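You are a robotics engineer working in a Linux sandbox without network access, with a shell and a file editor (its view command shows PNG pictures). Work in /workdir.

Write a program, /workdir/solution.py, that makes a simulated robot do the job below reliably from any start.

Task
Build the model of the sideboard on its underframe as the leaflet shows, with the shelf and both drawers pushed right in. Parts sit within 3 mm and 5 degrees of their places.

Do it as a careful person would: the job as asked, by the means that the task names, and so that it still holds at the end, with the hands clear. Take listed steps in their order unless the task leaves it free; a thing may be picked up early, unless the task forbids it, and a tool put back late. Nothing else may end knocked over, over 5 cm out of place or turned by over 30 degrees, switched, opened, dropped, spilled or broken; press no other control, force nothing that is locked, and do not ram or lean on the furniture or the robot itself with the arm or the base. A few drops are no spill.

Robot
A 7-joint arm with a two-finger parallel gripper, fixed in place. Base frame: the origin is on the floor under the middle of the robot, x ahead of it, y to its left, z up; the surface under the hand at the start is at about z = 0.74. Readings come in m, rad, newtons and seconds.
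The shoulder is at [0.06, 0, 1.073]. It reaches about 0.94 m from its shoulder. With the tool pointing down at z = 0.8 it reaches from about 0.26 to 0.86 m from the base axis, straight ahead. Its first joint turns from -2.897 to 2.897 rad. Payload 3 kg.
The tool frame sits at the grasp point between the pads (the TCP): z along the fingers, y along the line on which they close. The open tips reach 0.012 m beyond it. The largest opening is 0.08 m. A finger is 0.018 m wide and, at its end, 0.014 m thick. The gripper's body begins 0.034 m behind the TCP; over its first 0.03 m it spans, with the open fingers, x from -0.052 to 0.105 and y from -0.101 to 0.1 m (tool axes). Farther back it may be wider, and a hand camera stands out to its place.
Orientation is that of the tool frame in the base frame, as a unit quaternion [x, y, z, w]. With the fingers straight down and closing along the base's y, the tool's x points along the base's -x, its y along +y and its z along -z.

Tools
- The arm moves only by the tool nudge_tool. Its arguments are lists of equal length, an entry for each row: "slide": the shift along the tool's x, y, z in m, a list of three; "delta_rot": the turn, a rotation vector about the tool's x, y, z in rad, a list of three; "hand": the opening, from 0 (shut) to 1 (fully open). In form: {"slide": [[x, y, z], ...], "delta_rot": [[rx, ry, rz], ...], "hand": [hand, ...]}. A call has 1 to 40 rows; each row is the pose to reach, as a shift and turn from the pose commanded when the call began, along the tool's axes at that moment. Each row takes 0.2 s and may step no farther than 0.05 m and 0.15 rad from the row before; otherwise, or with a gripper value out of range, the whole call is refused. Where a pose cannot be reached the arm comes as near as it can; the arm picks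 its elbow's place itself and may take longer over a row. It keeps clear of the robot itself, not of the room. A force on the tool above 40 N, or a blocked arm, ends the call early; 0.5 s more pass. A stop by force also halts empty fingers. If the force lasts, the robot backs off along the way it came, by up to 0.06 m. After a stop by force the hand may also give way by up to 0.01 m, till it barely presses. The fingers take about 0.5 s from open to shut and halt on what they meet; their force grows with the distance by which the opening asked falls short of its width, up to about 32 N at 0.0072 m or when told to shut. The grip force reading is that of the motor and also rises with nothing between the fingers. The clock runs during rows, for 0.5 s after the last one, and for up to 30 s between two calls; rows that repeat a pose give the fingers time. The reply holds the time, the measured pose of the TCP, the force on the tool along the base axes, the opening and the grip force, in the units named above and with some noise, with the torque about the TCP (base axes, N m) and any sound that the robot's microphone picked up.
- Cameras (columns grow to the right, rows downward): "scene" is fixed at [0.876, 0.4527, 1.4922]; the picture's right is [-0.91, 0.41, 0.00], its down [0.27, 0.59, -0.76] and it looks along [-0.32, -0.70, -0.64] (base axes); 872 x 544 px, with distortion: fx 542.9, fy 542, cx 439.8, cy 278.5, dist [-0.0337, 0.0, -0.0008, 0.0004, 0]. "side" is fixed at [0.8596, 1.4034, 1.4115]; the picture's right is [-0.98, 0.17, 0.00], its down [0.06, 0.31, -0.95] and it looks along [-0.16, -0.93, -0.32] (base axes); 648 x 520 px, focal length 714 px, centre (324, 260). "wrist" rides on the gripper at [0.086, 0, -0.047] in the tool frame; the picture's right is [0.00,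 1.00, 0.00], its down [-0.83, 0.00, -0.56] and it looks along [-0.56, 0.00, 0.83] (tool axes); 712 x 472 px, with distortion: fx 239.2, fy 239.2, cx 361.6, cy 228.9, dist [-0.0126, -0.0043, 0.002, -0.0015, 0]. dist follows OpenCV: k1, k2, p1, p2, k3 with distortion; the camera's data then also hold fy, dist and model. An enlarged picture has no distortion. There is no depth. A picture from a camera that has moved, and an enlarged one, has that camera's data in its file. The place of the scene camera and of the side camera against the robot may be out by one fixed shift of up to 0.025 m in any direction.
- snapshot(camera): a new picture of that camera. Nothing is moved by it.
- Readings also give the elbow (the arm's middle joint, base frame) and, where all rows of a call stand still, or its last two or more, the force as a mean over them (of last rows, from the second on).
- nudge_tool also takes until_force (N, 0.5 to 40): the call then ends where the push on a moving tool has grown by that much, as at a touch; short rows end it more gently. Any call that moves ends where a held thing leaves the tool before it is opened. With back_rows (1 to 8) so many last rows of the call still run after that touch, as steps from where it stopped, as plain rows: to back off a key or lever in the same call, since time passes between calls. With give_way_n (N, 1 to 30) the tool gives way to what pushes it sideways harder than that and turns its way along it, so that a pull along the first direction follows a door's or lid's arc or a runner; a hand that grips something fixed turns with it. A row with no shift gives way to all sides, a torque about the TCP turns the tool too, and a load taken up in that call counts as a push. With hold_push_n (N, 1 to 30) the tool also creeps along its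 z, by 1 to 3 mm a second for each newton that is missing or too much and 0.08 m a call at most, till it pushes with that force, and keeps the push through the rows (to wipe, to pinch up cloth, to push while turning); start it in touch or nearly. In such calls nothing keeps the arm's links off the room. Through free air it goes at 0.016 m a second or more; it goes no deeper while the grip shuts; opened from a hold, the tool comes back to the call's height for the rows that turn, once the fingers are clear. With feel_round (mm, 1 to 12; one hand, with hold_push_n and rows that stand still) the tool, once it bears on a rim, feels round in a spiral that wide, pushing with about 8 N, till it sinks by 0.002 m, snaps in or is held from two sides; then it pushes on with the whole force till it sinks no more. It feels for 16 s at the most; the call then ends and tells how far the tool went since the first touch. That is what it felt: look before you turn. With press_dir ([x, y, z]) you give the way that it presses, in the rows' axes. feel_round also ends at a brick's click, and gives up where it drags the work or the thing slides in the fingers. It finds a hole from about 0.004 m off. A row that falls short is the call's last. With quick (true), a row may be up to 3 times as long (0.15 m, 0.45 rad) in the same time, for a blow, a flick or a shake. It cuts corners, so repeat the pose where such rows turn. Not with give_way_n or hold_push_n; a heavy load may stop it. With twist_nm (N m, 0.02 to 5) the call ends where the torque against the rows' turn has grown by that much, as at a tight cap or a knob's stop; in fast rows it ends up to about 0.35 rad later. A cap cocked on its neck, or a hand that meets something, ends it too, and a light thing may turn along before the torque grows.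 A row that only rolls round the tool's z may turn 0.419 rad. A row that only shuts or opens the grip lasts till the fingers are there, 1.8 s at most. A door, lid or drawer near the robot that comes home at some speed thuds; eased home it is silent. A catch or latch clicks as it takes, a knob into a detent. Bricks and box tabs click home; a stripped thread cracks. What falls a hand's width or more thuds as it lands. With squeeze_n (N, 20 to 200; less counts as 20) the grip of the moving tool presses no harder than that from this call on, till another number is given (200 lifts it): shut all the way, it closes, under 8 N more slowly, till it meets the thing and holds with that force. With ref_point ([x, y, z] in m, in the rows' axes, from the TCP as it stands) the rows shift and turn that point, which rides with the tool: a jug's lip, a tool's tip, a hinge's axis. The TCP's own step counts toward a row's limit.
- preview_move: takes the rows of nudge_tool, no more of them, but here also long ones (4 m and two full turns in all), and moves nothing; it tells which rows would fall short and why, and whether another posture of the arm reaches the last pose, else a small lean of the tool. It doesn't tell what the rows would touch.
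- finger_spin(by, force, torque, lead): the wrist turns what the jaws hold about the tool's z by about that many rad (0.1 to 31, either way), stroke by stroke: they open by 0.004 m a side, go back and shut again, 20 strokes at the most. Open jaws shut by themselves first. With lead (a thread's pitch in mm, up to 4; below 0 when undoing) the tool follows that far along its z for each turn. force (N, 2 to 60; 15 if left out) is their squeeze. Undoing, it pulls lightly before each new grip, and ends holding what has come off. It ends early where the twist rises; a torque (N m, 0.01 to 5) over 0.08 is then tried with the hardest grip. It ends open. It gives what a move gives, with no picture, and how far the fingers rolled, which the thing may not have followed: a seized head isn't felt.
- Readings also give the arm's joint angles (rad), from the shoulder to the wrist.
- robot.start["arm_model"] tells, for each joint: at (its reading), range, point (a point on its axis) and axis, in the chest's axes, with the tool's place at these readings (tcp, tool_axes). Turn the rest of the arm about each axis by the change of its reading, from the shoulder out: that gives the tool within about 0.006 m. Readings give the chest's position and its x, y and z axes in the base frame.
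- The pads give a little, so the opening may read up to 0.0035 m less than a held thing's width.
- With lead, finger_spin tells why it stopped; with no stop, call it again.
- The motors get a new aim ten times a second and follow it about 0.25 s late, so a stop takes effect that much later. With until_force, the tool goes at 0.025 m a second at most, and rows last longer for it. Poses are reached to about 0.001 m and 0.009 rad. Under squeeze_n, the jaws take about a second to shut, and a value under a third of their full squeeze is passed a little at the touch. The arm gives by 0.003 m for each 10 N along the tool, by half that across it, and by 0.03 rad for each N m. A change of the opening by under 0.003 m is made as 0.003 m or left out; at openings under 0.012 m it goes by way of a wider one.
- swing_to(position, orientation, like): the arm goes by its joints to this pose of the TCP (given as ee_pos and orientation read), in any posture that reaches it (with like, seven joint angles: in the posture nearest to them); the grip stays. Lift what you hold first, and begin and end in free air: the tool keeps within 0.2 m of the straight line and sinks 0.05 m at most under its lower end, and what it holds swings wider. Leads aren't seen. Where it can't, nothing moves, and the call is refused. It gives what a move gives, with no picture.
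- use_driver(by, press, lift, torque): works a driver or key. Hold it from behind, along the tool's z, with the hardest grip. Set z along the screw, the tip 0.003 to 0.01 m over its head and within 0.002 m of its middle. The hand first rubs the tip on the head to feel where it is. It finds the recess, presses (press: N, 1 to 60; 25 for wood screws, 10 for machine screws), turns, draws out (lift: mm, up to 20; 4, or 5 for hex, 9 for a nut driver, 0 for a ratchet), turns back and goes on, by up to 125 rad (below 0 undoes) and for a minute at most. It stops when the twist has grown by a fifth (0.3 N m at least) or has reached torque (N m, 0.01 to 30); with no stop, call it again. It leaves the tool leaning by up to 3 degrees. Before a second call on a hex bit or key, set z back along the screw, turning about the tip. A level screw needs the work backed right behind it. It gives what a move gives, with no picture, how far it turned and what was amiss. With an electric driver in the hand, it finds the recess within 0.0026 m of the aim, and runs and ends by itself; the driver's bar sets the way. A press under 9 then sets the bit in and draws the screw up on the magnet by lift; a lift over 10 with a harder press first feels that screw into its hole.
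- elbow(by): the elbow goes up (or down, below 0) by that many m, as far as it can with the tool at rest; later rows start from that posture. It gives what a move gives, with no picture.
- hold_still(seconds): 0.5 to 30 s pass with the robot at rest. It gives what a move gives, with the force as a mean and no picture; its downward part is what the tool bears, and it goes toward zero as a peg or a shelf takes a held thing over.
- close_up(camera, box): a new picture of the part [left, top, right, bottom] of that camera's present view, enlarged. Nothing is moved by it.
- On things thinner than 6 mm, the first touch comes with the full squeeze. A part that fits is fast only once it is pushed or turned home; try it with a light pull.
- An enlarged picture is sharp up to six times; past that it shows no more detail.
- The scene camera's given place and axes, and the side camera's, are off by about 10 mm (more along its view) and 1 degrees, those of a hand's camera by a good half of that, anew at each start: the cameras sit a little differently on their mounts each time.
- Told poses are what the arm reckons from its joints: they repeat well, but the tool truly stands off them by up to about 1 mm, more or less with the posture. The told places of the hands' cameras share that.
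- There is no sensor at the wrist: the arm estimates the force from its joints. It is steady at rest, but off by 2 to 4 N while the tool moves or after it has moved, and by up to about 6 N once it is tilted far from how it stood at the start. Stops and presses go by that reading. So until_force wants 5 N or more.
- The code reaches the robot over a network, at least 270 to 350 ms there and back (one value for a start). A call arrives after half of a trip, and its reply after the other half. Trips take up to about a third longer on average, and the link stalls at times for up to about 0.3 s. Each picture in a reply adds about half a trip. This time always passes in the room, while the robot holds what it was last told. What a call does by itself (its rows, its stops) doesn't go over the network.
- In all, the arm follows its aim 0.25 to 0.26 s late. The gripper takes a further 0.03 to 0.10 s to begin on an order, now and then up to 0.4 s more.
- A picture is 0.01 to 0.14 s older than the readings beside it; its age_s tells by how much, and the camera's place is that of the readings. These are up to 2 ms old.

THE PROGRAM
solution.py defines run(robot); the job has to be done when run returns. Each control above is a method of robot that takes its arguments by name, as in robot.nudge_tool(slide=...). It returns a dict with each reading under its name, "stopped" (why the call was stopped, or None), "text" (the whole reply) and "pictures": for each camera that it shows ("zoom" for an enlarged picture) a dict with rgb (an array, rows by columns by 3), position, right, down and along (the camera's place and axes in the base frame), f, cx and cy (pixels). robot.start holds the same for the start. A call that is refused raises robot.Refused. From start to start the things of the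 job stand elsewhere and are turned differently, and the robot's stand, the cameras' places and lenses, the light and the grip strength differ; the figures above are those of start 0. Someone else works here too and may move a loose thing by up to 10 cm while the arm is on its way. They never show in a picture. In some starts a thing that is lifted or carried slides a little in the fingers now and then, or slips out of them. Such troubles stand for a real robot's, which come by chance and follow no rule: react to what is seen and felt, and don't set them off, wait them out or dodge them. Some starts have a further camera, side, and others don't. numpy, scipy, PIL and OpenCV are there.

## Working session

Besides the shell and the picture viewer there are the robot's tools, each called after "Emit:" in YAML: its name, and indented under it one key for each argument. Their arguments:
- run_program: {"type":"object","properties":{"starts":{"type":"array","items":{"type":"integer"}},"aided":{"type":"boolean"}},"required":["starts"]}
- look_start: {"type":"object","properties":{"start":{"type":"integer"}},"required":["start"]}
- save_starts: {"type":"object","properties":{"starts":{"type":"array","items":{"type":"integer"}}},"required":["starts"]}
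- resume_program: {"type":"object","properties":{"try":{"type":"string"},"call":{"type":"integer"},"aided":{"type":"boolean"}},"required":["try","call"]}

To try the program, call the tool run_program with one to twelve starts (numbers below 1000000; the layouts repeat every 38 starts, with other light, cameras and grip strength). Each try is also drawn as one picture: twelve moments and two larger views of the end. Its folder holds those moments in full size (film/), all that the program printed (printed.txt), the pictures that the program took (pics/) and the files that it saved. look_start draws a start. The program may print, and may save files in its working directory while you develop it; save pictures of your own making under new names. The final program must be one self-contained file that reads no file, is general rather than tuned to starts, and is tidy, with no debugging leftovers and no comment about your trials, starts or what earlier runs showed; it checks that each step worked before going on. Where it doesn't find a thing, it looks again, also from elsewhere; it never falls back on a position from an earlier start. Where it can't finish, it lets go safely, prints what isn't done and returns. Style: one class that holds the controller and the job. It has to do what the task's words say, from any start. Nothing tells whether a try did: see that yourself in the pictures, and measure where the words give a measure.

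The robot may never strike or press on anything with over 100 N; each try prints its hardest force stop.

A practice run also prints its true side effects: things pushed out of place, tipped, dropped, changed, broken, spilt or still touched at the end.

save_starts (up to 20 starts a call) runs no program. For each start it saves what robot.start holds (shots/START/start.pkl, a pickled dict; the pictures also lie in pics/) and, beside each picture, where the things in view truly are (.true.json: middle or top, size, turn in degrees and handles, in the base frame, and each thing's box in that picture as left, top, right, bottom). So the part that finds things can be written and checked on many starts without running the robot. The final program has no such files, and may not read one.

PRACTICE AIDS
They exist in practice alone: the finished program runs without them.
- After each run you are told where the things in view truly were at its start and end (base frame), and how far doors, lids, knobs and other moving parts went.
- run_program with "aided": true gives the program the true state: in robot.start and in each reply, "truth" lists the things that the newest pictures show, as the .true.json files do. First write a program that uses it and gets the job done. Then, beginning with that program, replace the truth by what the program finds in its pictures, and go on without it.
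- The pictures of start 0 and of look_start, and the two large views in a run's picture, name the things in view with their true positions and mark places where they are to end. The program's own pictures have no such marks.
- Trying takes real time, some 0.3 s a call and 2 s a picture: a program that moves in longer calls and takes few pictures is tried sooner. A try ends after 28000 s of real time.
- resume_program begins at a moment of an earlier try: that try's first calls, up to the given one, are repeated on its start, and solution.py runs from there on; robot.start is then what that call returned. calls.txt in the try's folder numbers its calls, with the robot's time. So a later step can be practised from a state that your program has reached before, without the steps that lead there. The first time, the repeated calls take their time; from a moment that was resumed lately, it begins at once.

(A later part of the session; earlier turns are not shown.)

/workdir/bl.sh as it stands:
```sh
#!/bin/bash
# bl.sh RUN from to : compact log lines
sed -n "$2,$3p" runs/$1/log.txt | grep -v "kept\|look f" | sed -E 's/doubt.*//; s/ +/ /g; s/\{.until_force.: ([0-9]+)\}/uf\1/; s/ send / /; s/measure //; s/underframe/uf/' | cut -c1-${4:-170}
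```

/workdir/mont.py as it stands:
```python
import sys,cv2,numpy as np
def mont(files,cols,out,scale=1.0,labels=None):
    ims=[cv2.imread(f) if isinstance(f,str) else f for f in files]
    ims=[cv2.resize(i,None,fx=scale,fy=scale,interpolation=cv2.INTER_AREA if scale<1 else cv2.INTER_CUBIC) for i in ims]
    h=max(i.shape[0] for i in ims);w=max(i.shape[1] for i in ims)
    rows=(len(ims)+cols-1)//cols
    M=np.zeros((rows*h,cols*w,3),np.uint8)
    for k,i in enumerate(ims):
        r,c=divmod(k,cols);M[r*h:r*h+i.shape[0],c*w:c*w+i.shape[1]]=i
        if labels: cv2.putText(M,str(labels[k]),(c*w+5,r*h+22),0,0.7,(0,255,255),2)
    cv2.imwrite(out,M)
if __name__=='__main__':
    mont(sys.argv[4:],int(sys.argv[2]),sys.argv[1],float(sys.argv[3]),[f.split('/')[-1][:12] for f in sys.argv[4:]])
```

View /tmp/m.png

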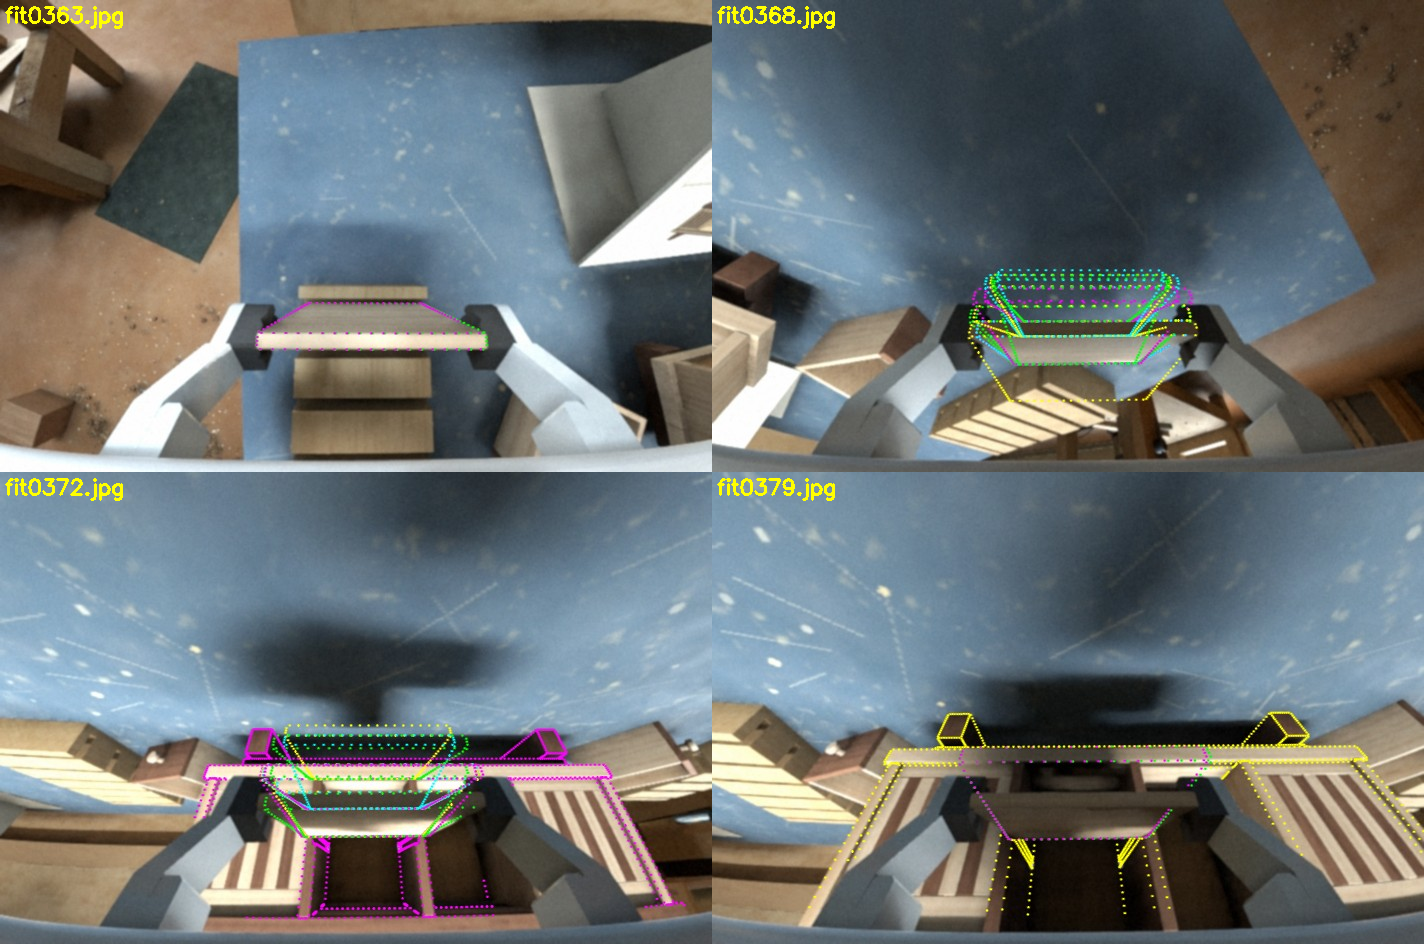

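```bash
cd /workdir && n=$(grep -n "STEP 14" runs/030_start18/log.txt | cut -d: -f1); ./bl.sh 030_start18 $n 830 170 | grep -v "plan cost"
```

```text
STEP 14 front top board
MOUNT top board effort 0.08 polar [ 0.67 0.33 0.76 0.92 -0. 0. ]
 323 t649 n17 err [-0.20 0.19 -0.07 | 4.2 1.8 -4.4] F[-1.19, -1.84, -1.2] q-0.5,0.0,0.5,2.3,-0.0,0.9,-0.2 w52.2 
 locate uf sup 0.77 n1990 d [-0.39 0.32 -0.40 | 1.8 -0.6 -0.2]
 door sup 0.92 n71 d [-0.03 0.20 -0.29 | -0.8 -0.7 -1.6] 
 door sup 0.95 n71 d [-0.19 -0.12 0.03 | 0.1 1.1 -1.8] 
NOTE panels 0.4/0.92 0.3/0.95
 swivel [-0.1 0. 0.05 2.29 -0. 0.85 -0.17] [-0.52 0.01 0.47 2.29 -0. 0.85 -0.16] [0.15 0.19 0.16 | -4.0 1.2 6.0] 
 swivel [-0.94 0.01 0.9 2.29 -0. 0.85 -0.16] [-0.52 0.01 0.47 2.29 -0. 0.85 -0.16] [0.00 0.00 0.00 | 0.0 0.0 0.0] 
 327 t658 n12 err [-0.40 0.25 -0.12 | 2.9 -2.5 -0.7] F[-0.8, -0.7, -1.2] q-0.2,-0.1,0.7,2.8,0.1,0.4,-0.8 w52.2 
 swivel [ 0.16 -0.05 0.32 2.78 0.04 0.41 -0.74] [ 0.13 -0.05 0.35 2.78 0.05 0.4 -0.75] [-0.14 -0.03 0.11 | 0.6 -1.8 3.1] 
 swivel [ 0.55 -0.05 -0.08 2.79 -0.01 0.4 -0.71] [ 0.43 -0.04 0.05 2.78 0.01 0.4 -0.72] [-0.15 0.17 0.00 | 0.0 0.0 0.0] 
 330 t664 n7 err [0.50 0.01 0.34 | -1.3 -3.4 -1.4] F[0.0, -2.4, -0.4] q0.5,-0.0,0.1,2.9,-0.0,0.2,-0.9 w52.2 
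 locate top board sup 0.93 n335 d [0.61 0.50 0.31 | -0.5 -0.6 -1.4]
 332 t666 n4 err [-0.89 -0.68 -0.23 | -3.4 -1.4 0.0] F[-0.4, -1.2, -2.4] q0.7,0.2,-0.0,2.9,-0.0,0.0,-0.9 w52.2 
 333 t667 n4 uf9 err [0.11 0.52 0.11 | 5.1 4.3 -1.4] F[-1.0, -1.3, 0.1] q0.6,0.3,0.0,2.9,-0.0,-0.0,-0.9 w52.2 
 334 t669 n1 err [0.08 0.29 0.09 | 3.8 0.4 0.4] F[-1.26, -1.77, -0.12] q0.6,0.3,0.0,2.9,-0.0,-0.0,-0.9 w43.8 
 335 t671 n6 err [-0.32 -0.21 -0.11 | 3.8 3.2 -1.0] F[0.5, -1.5, -3.3] q0.6,0.1,0.1,2.9,-0.0,0.2,-0.9 w43.8 
 hold sup 0.89 w1354 d(tool) [-0.19 0.67 -0.31 | -0.3 -1.3 -2.8] 
 338 t682 n36 err [0.45 -0.35 0.02 | -0.6 0.8 -0.6] F[-1.3, -2.72, -2.25] q0.2,-0.1,-0.3,2.6,-0.1,0.6,1.4 w43.8 [0.41 -94.61 171.52 | -0.8 -0.5 -0.6] 
 hold sup 0.89 w1314 d(tool) [0.11 0.01 0.13 | 0.2 -1.6 1.0] 
 locate uf sup 0.80 n790 d [0.39 0.48 0.48 | 1.3 2.3 1.4]
 340 t684 n3 err [0.82 0.66 -0.33 | 1.1 -0.7 -1.5] F[-0.5, 0.1, -1.8] q0.2,0.1,-0.3,2.3,0.0,0.7,1.4 w43.8 [-0.55 -21.57 168.17 | 0.9 1.0 -1.5] 
 341 t686 n3 uf9 err [-0.18 -0.14 0.27 | 1.1 -0.7 -1.5] F[-2.0, 0.2, -3.7] q0.2,0.2,-0.3,2.4,0.1,0.6,1.4 w43.8 [0.11 -22.67 146.77 | 0.9 1.0 -1.5] 
 342 t687 n2 err [0.02 0.06 0.17 | 1.1 -0.7 -1.5] F[-1.7, 0.3, -4.2] q0.2,0.2,-0.3,2.4,0.1,0.6,1.4 w43.8 [-0.07 -22.45 146.17 | 0.9 1.0 -1.5] 
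 343 t689 n4 err [0.52 0.16 -0.43 | 1.1 -0.7 -1.5] F[0.7, -1.7, -1.9] q0.2,0.2,-0.3,2.4,0.1,0.6,1.3 w43.8 [-0.11 -21.95 140.07 | 0.9 1.0 -1.5] 
 TAP top board rim 10.5 at 0.0 0.0 left -3.2
 344 t690 n3 uf8 err [0.22 0.06 0.47 | 1.1 -0.7 -1.5] F[0.6, -1.1, -2.8] q0.2,0.2,-0.3,2.4,0.1,0.6,1.3 w43.8 [-0.04 -22.26 138.57 | 0.9 1.0 -1.5] 
 hold sup 0.88 w1295 d(tool) [-0.08 -0.02 0.06 | 0.0 -0.8 0.2] 
 LEFT 0.5
 346 t692 n1 err [0.32 0.06 0.57 | 1.1 -0.7 -1.5] F[0.71, -1.11, -2.12] q0.2,0.2,-0.3,2.4,0.1,0.6,1.3 w51.6 
 347 t694 n6 err [-0.28 -0.44 0.17 | 1.1 -0.7 -1.5] F[0.3, -3.2, -1.9] q0.2,0.0,-0.3,2.3,0.0,0.8,1.4 w51.6 
 locate uf sup 0.75 n735 d [-0.64 -0.14 0.05 | -2.7 -1.0 0.2]
 top board sup 0.81 n326 d [0.12 0.11 1.82 | -1.3 10.9 -2.2] 
 SITS top board off 3.8 sup 0.81
MOUNT top board effort 3.57 polar [-0.05 0.51 0.89 -1.4 0.01 0.01]
 349 t699 n17 err [-0.25 -0.43 0.27 | 1.6 0.0 2.2] F[1.15, -0.18, -0.6] q0.3,-0.0,-0.2,2.4,-0.0,0.7,-0.0 w51.6 
 locate uf sup 0.82 n1713 d [-0.07 -0.16 -0.35 | 0.0 -3.1 -2.3]
 351 t702 n10 err [0.09 -0.28 0.29 | 4.7 0.4 4.4] F[-1.2, -1.56, -1.29] q0.1,0.1,-0.3,2.3,0.0,0.8,-0.3 w51.6 
 locate uf sup 0.81 n1694 d [-0.09 -0.38 -0.35 | 0.1 2.4 0.6]
 bottom board sup 0.80 n769 d [-0.19 0.05 0.11 | 10.3 0.1 -0.2] 
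 bottom board sup 0.94 n53 d [0.00 3.92 2.21 | -4.9 1.4 -2.5] 
 top board sup 0.80 n609 d [-0.50 0.64 0.47 | -14.1 0.0 -0.1] 
 top board sup 0.86 n822 d [0.30 -0.32 0.50 | -18.6 0.2 0.1] 
 grooved upright sup 0.83 n225 d [-0.17 -0.88 -0.29 | -4.3 -2.2 -6.9] 
 grooved upright sup 0.74 n289 d [-0.15 0.74 1.94 | 4.4 -2.8 6.8] 
 upright sup 0.76 n263 d [0.08 -0.38 -0.05 | -6.5 -3.9 7.4] 
 upright sup 0.81 n201 d [0.07 0.51 1.19 | 5.2 1.8 0.4] 
 upright sup 0.91 n149 d [0.70 0.68 0.54 | 5.0 -6.1 6.4] 
 door sup 0.99 n42 d [0.01 0.90 0.00 | -1.1 2.3 0.3] 
 door sup 0.97 n63 d [-0.03 -0.43 -0.00 | -1.1 1.1 -2.0] 
 wide panel sup 0.00 n0 d [-4.00 -4.00 -4.00 | 0.0 0.0 0.0] 
 narrow panel sup 0.00 n0 d [-4.00 -4.00 -4.00 | 0.0 0.0 0.0] 
 narrow panel sup 0.00 n0 d [-4.00 -4.00 -4.00 | 0.0 0.0 0.0] 
 wide panel sup 0.00 n0 d [-4.00 -4.00 -4.00 | 0.0 0.0 0.0] 
NOTE inspect 0.4/0.80/769 5.1/0.94/53 1.2/0.80/609 1.0/0.86/822 1.0/0.83/225 2.3/0.74/289 0.8/0.76/263 1.5/0.81/201 1.3/0.91/149 1.0/0.99/42 0.4/0.97/63 6.9/0.00/0 6.9/0.
CK 352 done 15 real 1230
STEP 15 shelf
MOUNT shelf effort 0.08 polar [ 0.5 0.81 0.82 2.57 -0.42 -0.66]
 354 t712 n32 err [0.16 0.84 0.59 | 4.0 2.7 0.1] F[-0.37, -2.36, -1.77] q0.6,0.8,-0.2,1.4,-1.0,0.4,-1.6 w79.8 
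 locate upright rack sup 0.74 n504 d [0.52 -1.32 0.05 | -0.8 4.1 0.3]
 shelf sup 0.52 n105 d [-0.42 0.02 0.10 | 0.1 5.2 1.0] 
 356 t714 n4 err [0.34 0.60 0.56 | -3.7 1.8 -2.4] F[-1.6, -0.7, -1.4] q0.6,0.9,-0.2,1.4,-1.0,0.3,-1.6 w79.8 
 357 t716 n8 uf9 err [0.14 0.20 0.57 | -3.7 1.8 -2.4] F[0.0, -0.7, -1.7] q0.7,1.0,-0.2,1.4,-1.0,0.3,-1.5 w79.8 
 358 t718 n1 err [0.13 0.18 0.53 | -3.5 1.7 -2.2] F[0.08, -0.78, -1.42] q0.7,1.0,-0.2,1.4,-1.0,0.3,-1.5 w74.5 
 359 t720 n6 err [0.13 -0.12 0.43 | -3.5 1.7 -2.2] F[-0.9, -3.9, -2.9] q0.6,0.9,-0.2,1.4,-1.0,0.3,-1.6 w74.5 
 hold sup 0.91 w664 d(tool) [-0.01 0.54 0.01 | 2.5 8.0 -1.7] 
 361 t728 n30 err [0.57 0.01 0.90 | -1.9 -0.6 2.4] F[-0.1, -2.4, 0.8] q0.7,0.3,-0.0,2.4,0.0,0.4,-0.0 w74.5 
 362 t730 n7 uf8 err [0.07 0.31 0.30 | -3.2 -3.2 2.4] F[-1.3, -2.9, -2.1] q0.7,0.4,-0.0,2.4,0.0,0.4,-0.0 w74.5 
 363 t734 n17 err [0.09 0.30 1.81 | 3.8 -5.1 0.5] F[-1.3, -2.6, 3.9] q0.7,0.4,-0.0,2.4,0.0,0.3,-0.0 w74.5 
 364 t736 n6 err [-0.71 -0.40 0.41 | -0.6 1.9 0.5] F[-0.2, -1.5, -1.3] q0.7,0.3,-0.0,2.4,0.0,0.4,-0.0 w74.5 
 hold sup 0.86 w496 d(tool) [-5.12 -0.19 -0.28 | 0.5 40.7 -0.1] 
CK 365 shelf level real 1277
 366 t740 n4 err [0.17 0.26 -0.42 | 0.0 -0.1 0.6] F[-1.8, -2.6, -1.0] q0.7,0.2,-0.0,2.6,0.0,0.3,-0.0 w74.5 
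 swivel [ 0.43 0.21 0.18 2.63 -0.13 0.31 0.09] [ 0.43 0.22 0.18 2.62 -0.13 0.31 0.09] [0.11 -0.25 0.58 | 1.3 2.4 2.0] 
 368 t744 n8 err [0.66 -0.45 -0.20 | 3.0 -1.4 4.2] F[-2.5, -1.9, -0.5] q0.0,-0.1,0.3,2.9,0.4,0.2,-0.4 w74.5 [-152.38 -81.04 117.11 | 869.8 1198.2 -1085.1] 
 swivel [-0.38 -0.14 0.73 2.88 0.55 0.25 -0.57] [-0.37 -0.13 0.71 2.88 0.55 0.24 -0.58] [0.26 -0.39 -0.12 | -3.6 -1.5 -3.7] 
 370 t747 n2 err [-0.06 0.01 0.20 | -0.6 1.3 -4.1] F[-2.8, -1.7, -2.2] q-0.4,-0.3,0.6,2.9,0.6,0.4,-0.7 w74.5 [-90.30 -68.74 171.68 | 978.7 1207.8 -1140.8] 
 swivel [-0.57 -0.36 0.78 2.86 0.77 0.44 -0.78] [-0.5 -0.35 0.71 2.86 0.71 0.42 -0.73] [-0.08 0.43 -0.35 | 0.6 -1.2 -0.0] 
 372 t751 n6 err [-0.62 -0.85 -0.37 | -1.4 1.6 0.5] F[-1.0, -2.9, -0.9] q-0.5,0.0,0.5,2.8,1.3,0.0,-1.5 w74.5 [39.79 -71.53 116.81 | 1208.0 1207.3 -1208.8] 
 swivel [-0.03 0.04 0.03 2.76 1.36 0.04 -1.48] [-0.23 0.04 0.23 2.76 1.34 0.03 -1.47] [0.12 -0.06 -0.07 | -1.5 0.8 -0.1] 
 swivel [ 0.19 0.04 -0.2 2.76 1.36 0.05 -1.48] [ 0.09 0.04 -0.09 2.75 1.36 0.04 -1.48] [0.00 0.00 0.00 | 0.0 0.0 0.0] 
 375 t756 n2 err [0.08 -0.15 -0.65 | 0.6 1.7 0.9] F[-1.3, -2.0, -0.2] q0.2,0.2,-0.2,2.7,1.7,0.1,-1.8 w74.5 [39.09 -70.70 88.42 | 1206.9 1209.0 -1209.9] 
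 hold sup 0.81 w480 d(tool) [0.10 -1.31 -0.10 | -0.2 -0.8 0.3] 
 locate uf sup 0.71 n915 d [-0.05 0.66 1.28 | 5.8 -0.1 -2.9]
 377 t758 n5 err [-0.06 0.58 0.88 | -0.9 -3.5 3.2] F[-1.7, -2.0, -2.1] q0.2,0.2,-0.2,2.6,1.7,0.1,-1.8 w74.5 [38.17 -51.72 90.65 | 1209.9 1212.3 -1204.3] 
 hold sup 0.80 w468 d(tool) [0.08 -0.08 0.03 | 0.4 -0.7 -0.3] 
 locate uf sup 0.68 n983 d [-0.08 0.15 -0.47 | -3.4 0.6 1.9]
 379 t760 n2 err [-0.75 0.18 -0.25 | -2.2 4.4 1.5] F[-0.3, -0.2, -0.7] q0.2,0.2,-0.1,2.6,1.6,0.1,-1.7 w74.5 [38.62 -48.49 88.91 | 1205.5 1205.3 -1209.0] 
 380 t762 n5 err [0.20 0.23 -0.05 | -2.2 4.4 1.5] F[-0.7, -3.6, -1.5] q0.2,0.2,-0.1,2.6,1.6,0.1,-1.7 w74.5 [38.69 -40.53 89.10 | 1205.5 1205.3 -1209.0] 
 hold sup 0.73 w379 d(tool) [0.04 -0.14 0.08 | -0.5 -1.3 0.3] 
 uf+ sup 0.76 n954 d [-0.12 0.40 -0.15 | 3.0 -0.7 -0.2] 
 SLIDE at 0.0 0.0 shove 0.1 held 0.2
 way 20.0
 382 t766 n16 uf10 err [-0.02 -0.29 -0.06 | -1.1 3.2 -0.5] F[-1.6, -2.4, -1.4] q0.2,0.3,-0.2,2.5,1.3,0.1,-1.4 w74.5 [39.33 16.08 89.19 | 1207.5 1206.0 -1210.6] 
 383 t767 n1 err [-0.02 -0.29 -0.06 | -1.1 3.2 -0.5] F[-1.56, -1.95, -0.22] q0.2,0.3,-0.2,2.5,1.3,0.1,-1.4 w80.0 
 384 t769 n4 err [0.21 -0.21 0.45 | -1.1 3.2 -0.5] F[-0.1, -2.1, -1.9] q0.3,0.2,-0.2,2.6,1.1,0.1,-1.2 w80.0 
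 swivel [-0.16 0.15 0.15 2.64 1. 0.02 -1.13] [-0.16 0.15 0.15 2.64 0.97 0.02 -1.11] [-0.12 0.34 -0.33 | 0.4 2.7 -1.8] 
 swivel [-0.51 0.16 0.47 2.68 0.72 -0.02 -0.91] [-0.49 0.16 0.45 2.68 0.73 -0.02 -0.92] [0.03 0.01 -0.22 | 2.3 0.1 1.6] 
 swivel [-0.73 0.17 0.62 2.72 0.38 -0.04 -0.63] [-0.72 0.17 0.61 2.71 0.41 -0.04 -0.66] [0.22 0.25 -0.50 | -2.3 -0.1 -1.6] 
 swivel [-0.88 0.18 0.68 2.73 -0.03 -0.05 -0.32] [-0.87 0.18 0.67 2.73 -0.01 -0.05 -0.33] [-0.11 -0.20 -0.39 | 2.3 0.1 1.6] 
 389 t777 n2 err [-0.45 0.05 -0.62 | -1.7 -0.7 0.8] F[-1.0, -2.2, -0.7] q-0.8,0.3,0.6,2.8,-0.0,-0.3,-0.4 w0.0 
 locate uf sup 0.76 n1000 d [-0.38 0.63 0.04 | 1.1 -1.7 0.8]
 391 t779 n2 err [0.33 0.36 -0.33 | -0.2 0.6 0.0] F[-2.1, -2.3, -0.2] q-0.8,0.3,0.6,2.8,-0.0,-0.3,-0.4 w0.0 
 392 t782 n10 uf12 err [-0.14 0.51 0.34 | -0.2 0.6 0.0] F[-0.9, -1.7, -1.9] q-0.7,0.3,0.5,2.7,0.0,-0.2,-0.4 w0.0 
 uf+ sup 0.75 n1010 d [-0.02 -0.23 -0.29 | -3.1 -0.5 -0.1] 
 394 t784 n4 uf12 err [0.16 0.16 0.36 | -0.2 0.6 0.0] F[0.2, -1.9, -2.4] q-0.7,0.3,0.5,2.7,0.0,-0.2,-0.4 w0.0 
 uf+ sup 0.74 n994 d [-0.02 -0.50 -0.30 | -3.4 -0.2 -0.1] 
 396 t786 n4 uf12 err [-0.26 0.17 0.15 | -0.2 0.6 0.0] F[-0.6, -1.2, -3.4] q-0.7,0.3,0.5,2.7,0.0,-0.2,-0.4 w0.0 
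 398 t788 n3 err [-0.21 0.30 0.26 | -0.2 0.6 0.0] F[0.0, -1.5, -1.5] q-0.7,0.3,0.5,2.7,0.0,-0.2,-0.4 w0.0 
 399 t790 n3 err [-0.67 0.08 -0.11 | -0.2 0.6 0.0] F[-0.8, -2.3, -1.7] q-0.8,0.3,0.5,2.7,-0.0,-0.2,-0.4 w0.0 
 swivel [-0.88 0.33 0.76 2.73 0.41 -0.26 -0.73] [-0.85 0.32 0.71 2.73 0.31 -0.25 -0.65] [0.48 0.31 0.20 | 0.1 0.4 -0.1] 
 swivel [-0.97 0.4 0.93 2.67 0.85 -0.28 -1.14] [-0.96 0.39 0.91 2.67 0.79 -0.27 -1.09] [0.34 -0.16 -0.04 | -2.4 -0.1 -1.5] 
 402 t795 n2 err [0.41 -0.14 -0.20 | 2.2 0.6 -1.5] F[-2.4, 0.0, -1.5] q-1.1,-0.1,1.1,2.7,1.0,0.1,-1.1 w0.0 
 swivel [-1.44 -0.17 1.43 2.66 1.2 0.22 -1.25] [-1.38 -0.12 1.36 2.67 1.12 0.18 -1.2 ] [-0.22 -0.07 0.06 | 0.8 0.3 -1.2] 
 404 t798 n2 err [-0.26 0.03 -0.38 | -1.6 -1.3 -1.4] F[-0.5, -2.7, -0.4] q-1.6,-0.2,1.6,2.6,0.8,0.4,-0.9 w0.0 
 swivel [-1.64 -0.41 1.59 2.56 1.08 0.51 -1.06] [-1.64 -0.37 1.59 2.56 1.03 0.47 -1.04] [0.63 0.19 -0.00 | 1.0 -0.5 0.4] 
 406 t802 n6 err [0.28 -0.03 -0.01 | 1.1 1.7 -2.0] F[-1.68, -0.89, -1.5] q-2.0,-0.6,1.8,2.2,0.8,0.9,-0.8 w0.0 
 locate uf sup 0.85 n1274 d [0.16 -0.64 -0.31 | -3.8 0.8 1.8]
 shelf sup 0.72 n48 d [0.14 -0.26 5.31 | 0.8 6.3 1.3] 
 WAY 0.72 [-0.17 -4.71 -0.42 | 6.3 -1.3 -0.8]
 swivel [-1.88 -0.94 1.65 2.21 1.07 1.15 -0.93] [-1.88 -0.97 1.64 2.2 1.1 1.19 -0.95] [0.02 -0.31 0.00 | -2.5 -1.3 -3.0] 
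 409 t807 n10 err [0.06 -0.01 0.40 | -3.7 4.7 -8.4] F[0.2, -0.6, -1.6] q-1.8,-0.9,1.8,2.6,1.9,0.8,-1.5 w0.0 
 locate uf sup 0.78 n994 d [-0.30 0.22 -0.33 | 1.0 0.1 -1.0]
 411 t809 n2 err [-0.13 0.42 0.13 | 0.8 -2.3 1.6] F[-0.8, -1.9, -0.8] q-1.8,-0.9,1.8,2.5,1.9,0.8,-1.5 w0.0 
 412 t812 n10 uf12 err [-0.28 0.37 0.16 | 0.8 -2.3 1.6] F[-2.1, -2.9, -1.1] q-1.8,-0.9,1.9,2.5,1.9,0.8,-1.5 w0.0 
 414 t814 n4 err [-0.23 0.30 -0.05 | 1.2 -2.3 -0.4] F[-1.2, -3.4, -0.2] q-1.8,-0.9,1.9,2.5,1.9,0.8,-1.5 w0.0 
 415 t816 n3 err [-0.19 0.40 -0.18 | 0.8 -2.3 1.6] F[-0.7, -1.1, -2.5] q-1.8,-0.9,1.8,2.6,1.9,0.8,-1.6 w0.0 
 416 t819 n10 err [-0.23 0.28 -0.78 | 0.7 -1.2 -4.7] F[-1.01, -2.61, -1.77] q-1.9,-0.9,1.7,2.2,1.1,1.1,-0.9 w0.0 
 locate uf sup 0.85 n1279 d [0.45 -0.44 0.13 | -1.5 0.2 0.9]
 shelf sup 0.70 n48 d [-0.11 0.09 5.68 | -2.4 -1.1 0.3] 
 WAY 0.70 [0.21 -5.88 0.14 | -1.1 -0.3 2.4]
 418 t823 n10 err [-0.15 0.20 0.47 | -1.1 2.4 -1.7] F[-1.2, -1.4, -0.9] q-1.8,-0.9,1.8,2.6,1.9,0.8,-1.6 w0.0 
 locate uf sup 0.78 n1003 d [-0.26 0.73 0.02 | 2.1 -0.1 -1.1]
 420 t825 n2 err [0.60 -0.10 0.10 | -1.8 6.4 1.4] F[-1.3, -1.3, -0.7] q-1.8,-0.9,1.9,2.5,1.9,0.8,-1.5 w0.0 
 421 t827 n10 uf12 err [-0.12 -0.39 0.22 | -1.4 6.4 -0.6] F[-3.9, -0.7, -2.9] q-1.9,-0.9,1.9,2.5,1.9,0.8,-1.5 w0.0 
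 423 t830 n4 err [0.44 0.34 0.61 | -1.7 4.4 1.3] F[-1.3, -3.0, -0.7] q-1.9,-0.9,1.9,2.5,1.9,0.8,-1.5 w0.0 
 424 t831 n3 err [0.07 -0.47 -0.21 | -1.7 4.4 1.3] F[-1.9, -2.1, -3.5] q-1.8,-0.9,1.9,2.6,1.9,0.8,-1.6 w0.0 
 425 t834 n10 err [0.19 -0.06 -0.05 | 2.6 -2.5 -2.5] F[-1.14, -2.31, -0.13] q-1.9,-0.9,1.7,2.2,1.0,1.1,-0.9 w0.0 
 locate uf sup 0.85 n1275 d [0.01 -0.66 -0.05 | -1.7 -0.2 1.4]
 shelf sup 0.71 n48 d [0.18 -0.18 5.27 | 0.6 7.5 0.7] 
 WAY 0.71 [-0.13 -4.58 -0.48 | 7.5 -0.7 -0.6]
 427 t838 n10 err [-0.25 0.31 0.16 | -4.1 -1.8 0.6] F[-0.67, -0.77, -0.82] q-1.5,-1.0,1.1,2.4,0.8,1.5,-0.7 w0.0 
END real 1466
```

View /workdir/runs/030_start18/film.png

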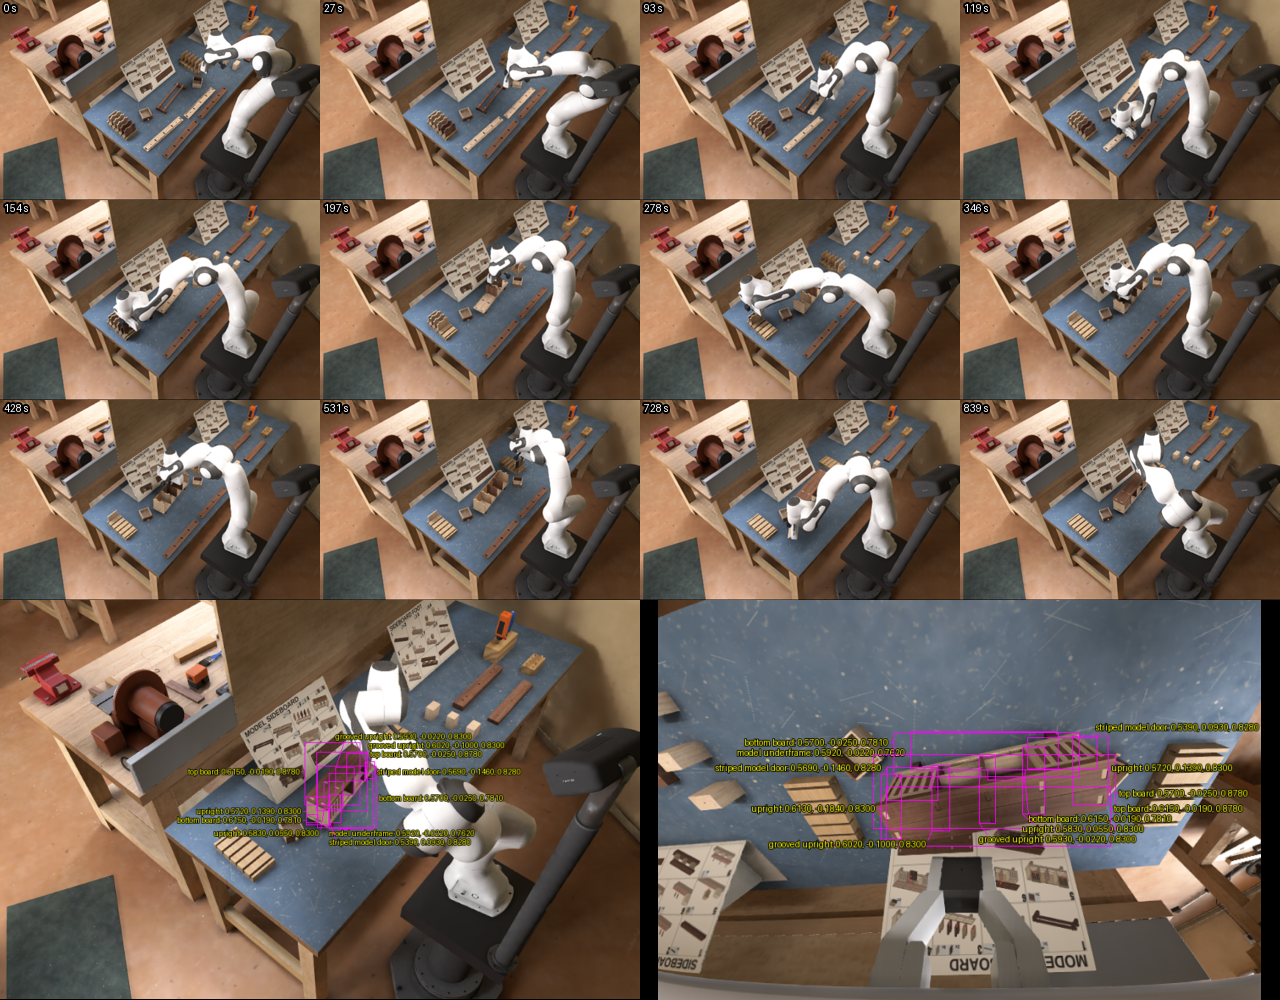

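```bash
cd /workdir && cat x/ov.py; python3 mont.py /tmp/m.png 2 1 runs/030_start18/fit0407.jpg runs/030_start18/fit0417.jpg runs/030_start18/fit0410.jpg runs/030_start18/fit0395.jpg; grep -h WAY runs/0{26,28,29,30}*/log.txt | cut -c1-60 | paste - - - | head -50
```

```text
# raw crop of the picture that belongs to my call number n
import sys,glob,cv2,numpy as np
def raw(run,n):
    ref=cv2.imread(f'runs/{run}/fit{n:04d}.jpg').astype(float); best=None
    for f in glob.glob(f'runs/{run}/pics/*.png'):
        k=int(f.split('/')[-1].split('_')[0])
        if abs(k-n)>60+n: continue
        im=cv2.imread(f)
        if im.shape==ref.shape:
            d=np.abs(im[::8,::8]-ref[::8,::8]).mean()
            if best is None or d<best[0]: best=(d,f)
    return best[1]
if __name__=='__main__': print(raw(sys.argv[1],int(sys.argv[2])))
     WAY [-0.79 -15.21 0.37 | -1.8 3.0 -6.7]	     WAY [-0.22 -10.75 0.12 | -3.5 3.7 1.1]	     WAY [-0.10 2.20 -0.16 | 0.6 1.1 -0.2]
     WAY [0.05 2.24 -0.11 | 0.6 0.3 1.1]	     WAY [0.05 2.15 -0.09 | 0.7 0.4 1.0]	     WAY [-0.08 -19.21 0.06 | -2.3 1.6 0.8]
     WAY [-1.09 -0.89 0.38 | -3.6 9.8 -5.3]	     WAY [0.10 -27.84 -0.12 | 4.3 -2.2 -2.0]	     WAY [0.20 -0.38 -0.00 | -0.6 -0.4 0.5]
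     WAY [0.51 -27.69 -0.77 | 4.2 -2.6 9.4]	     WAY [0.00 -3.23 -0.10 | 5.9 3.7 -4.1]	     WAY [-0.60 -3.47 0.69 | -16.8 2.9 -1.2]
     WAY [-0.05 -5.03 0.95 | -18.2 3.9 -0.9]	     WAY [-0.54 -1.34 -0.20 | 4.5 3.8 -5.7]	     WAY [-0.16 -27.47 0.07 | 6.5 -1.3 -3.2]
     WAY [-0.22 0.88 0.20 | 6.0 1.3 -1.6]	     WAY [0.31 -28.16 -0.01 | -4.4 -2.0 0.5]	     WAY [0.15 0.56 -0.04 | 2.1 -0.3 1.7]
     WAY [-0.13 -33.01 0.49 | -10.3 5.8 -3.0]	     WAY [0.96 0.04 -0.82 | -9.1 -16.2 6.6]	     WAY [0.34 -20.12 -0.46 | 0.1 -3.9 2.5]
     WAY [-0.21 0.67 -0.41 | -3.8 1.0 -4.7]	     WAY [0.27 -20.56 0.29 | -1.7 -0.3 1.2]	     WAY [0.32 -0.83 -0.50 | 2.2 -3.5 0.9]
     WAY [0.01 -31.94 0.20 | 2.2 0.8 -1.2]	     WAY [-0.13 -0.78 0.14 | -11.5 3.6 1.9]	     WAY 0.66 [-0.28 1.13 0.09 | 2.1 3.7 -4.7]
     WAY 0.70 [-0.03 0.61 -0.17 | -1.2 -1.5 0.1]	     WAY 0.85 [0.27 1.46 -0.37 | 8.0 -2.8 3.5]	     WAY 0.90 [0.05 -0.09 0.39 | -8.6 -1.0 0.7]
     WAY 0.62 [-0.11 0.56 -0.19 | -2.4 -4.0 -1.0]	     WAY 0.79 [0.23 1.38 -0.13 | 4.1 -1.3 1.4]	     WAY 0.21 [0.23 1.30 0.07 | -0.1 1.3 2.1]
     WAY 0.70 [0.06 -4.69 -0.41 | 7.9 0.5 0.3]	     WAY 0.71 [-0.11 -5.12 -0.05 | 2.3 -0.6 -1.3]	     WAY 0.66 [-0.20 0.84 0.13 | -0.0 1.4 -3.2]
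     WAY 0.66 [0.09 0.68 -0.07 | 1.8 3.2 1.7]	     WAY 0.83 [0.33 1.40 -0.31 | 7.4 -0.8 0.8]	     WAY 0.72 [-0.17 -4.71 -0.42 | 6.3 -1.3 -0.8]
     WAY 0.70 [0.21 -5.88 0.14 | -1.1 -0.3 2.4]	     WAY 0.71 [-0.13 -4.58 -0.48 | 7.5 -0.7 -0.6]	     WAY 0.65 [0.23 0.98 0.11 | -3.6 -5.2 4.8]
     WAY 0.66 [-0.01 1.20 -0.10 | 7.6 1.6 -2.1]	     WAY 0.83 [-0.05 0.48 0.09 | -2.0 -1.1 -1.2]	     WAY 0.76 [-0.03 0.69 -0.17 | 3.4 -0.1 -0.3]
     WAY 0.82 [0.10 0.95 -0.22 | 6.4 1.2 2.4]	     WAY 0.85 [0.42 1.71 -0.37 | 8.2 -1.1 -1.2]	     WAY 0.91 [-0.03 1.37 -0.16 | 6.8 2.4 -1.6]
     WAY 0.75 [-0.05 0.76 -0.16 | 3.8 0.3 0.2]	     WAY 0.87 [0.29 1.63 -0.43 | 6.6 -1.2 1.4]	     WAY 0.72 [0.23 0.69 -0.12 | 5.2 2.1 1.6]
     WAY 0.62 [0.01 0.51 -0.05 | 0.1 0.9 0.7]		
```

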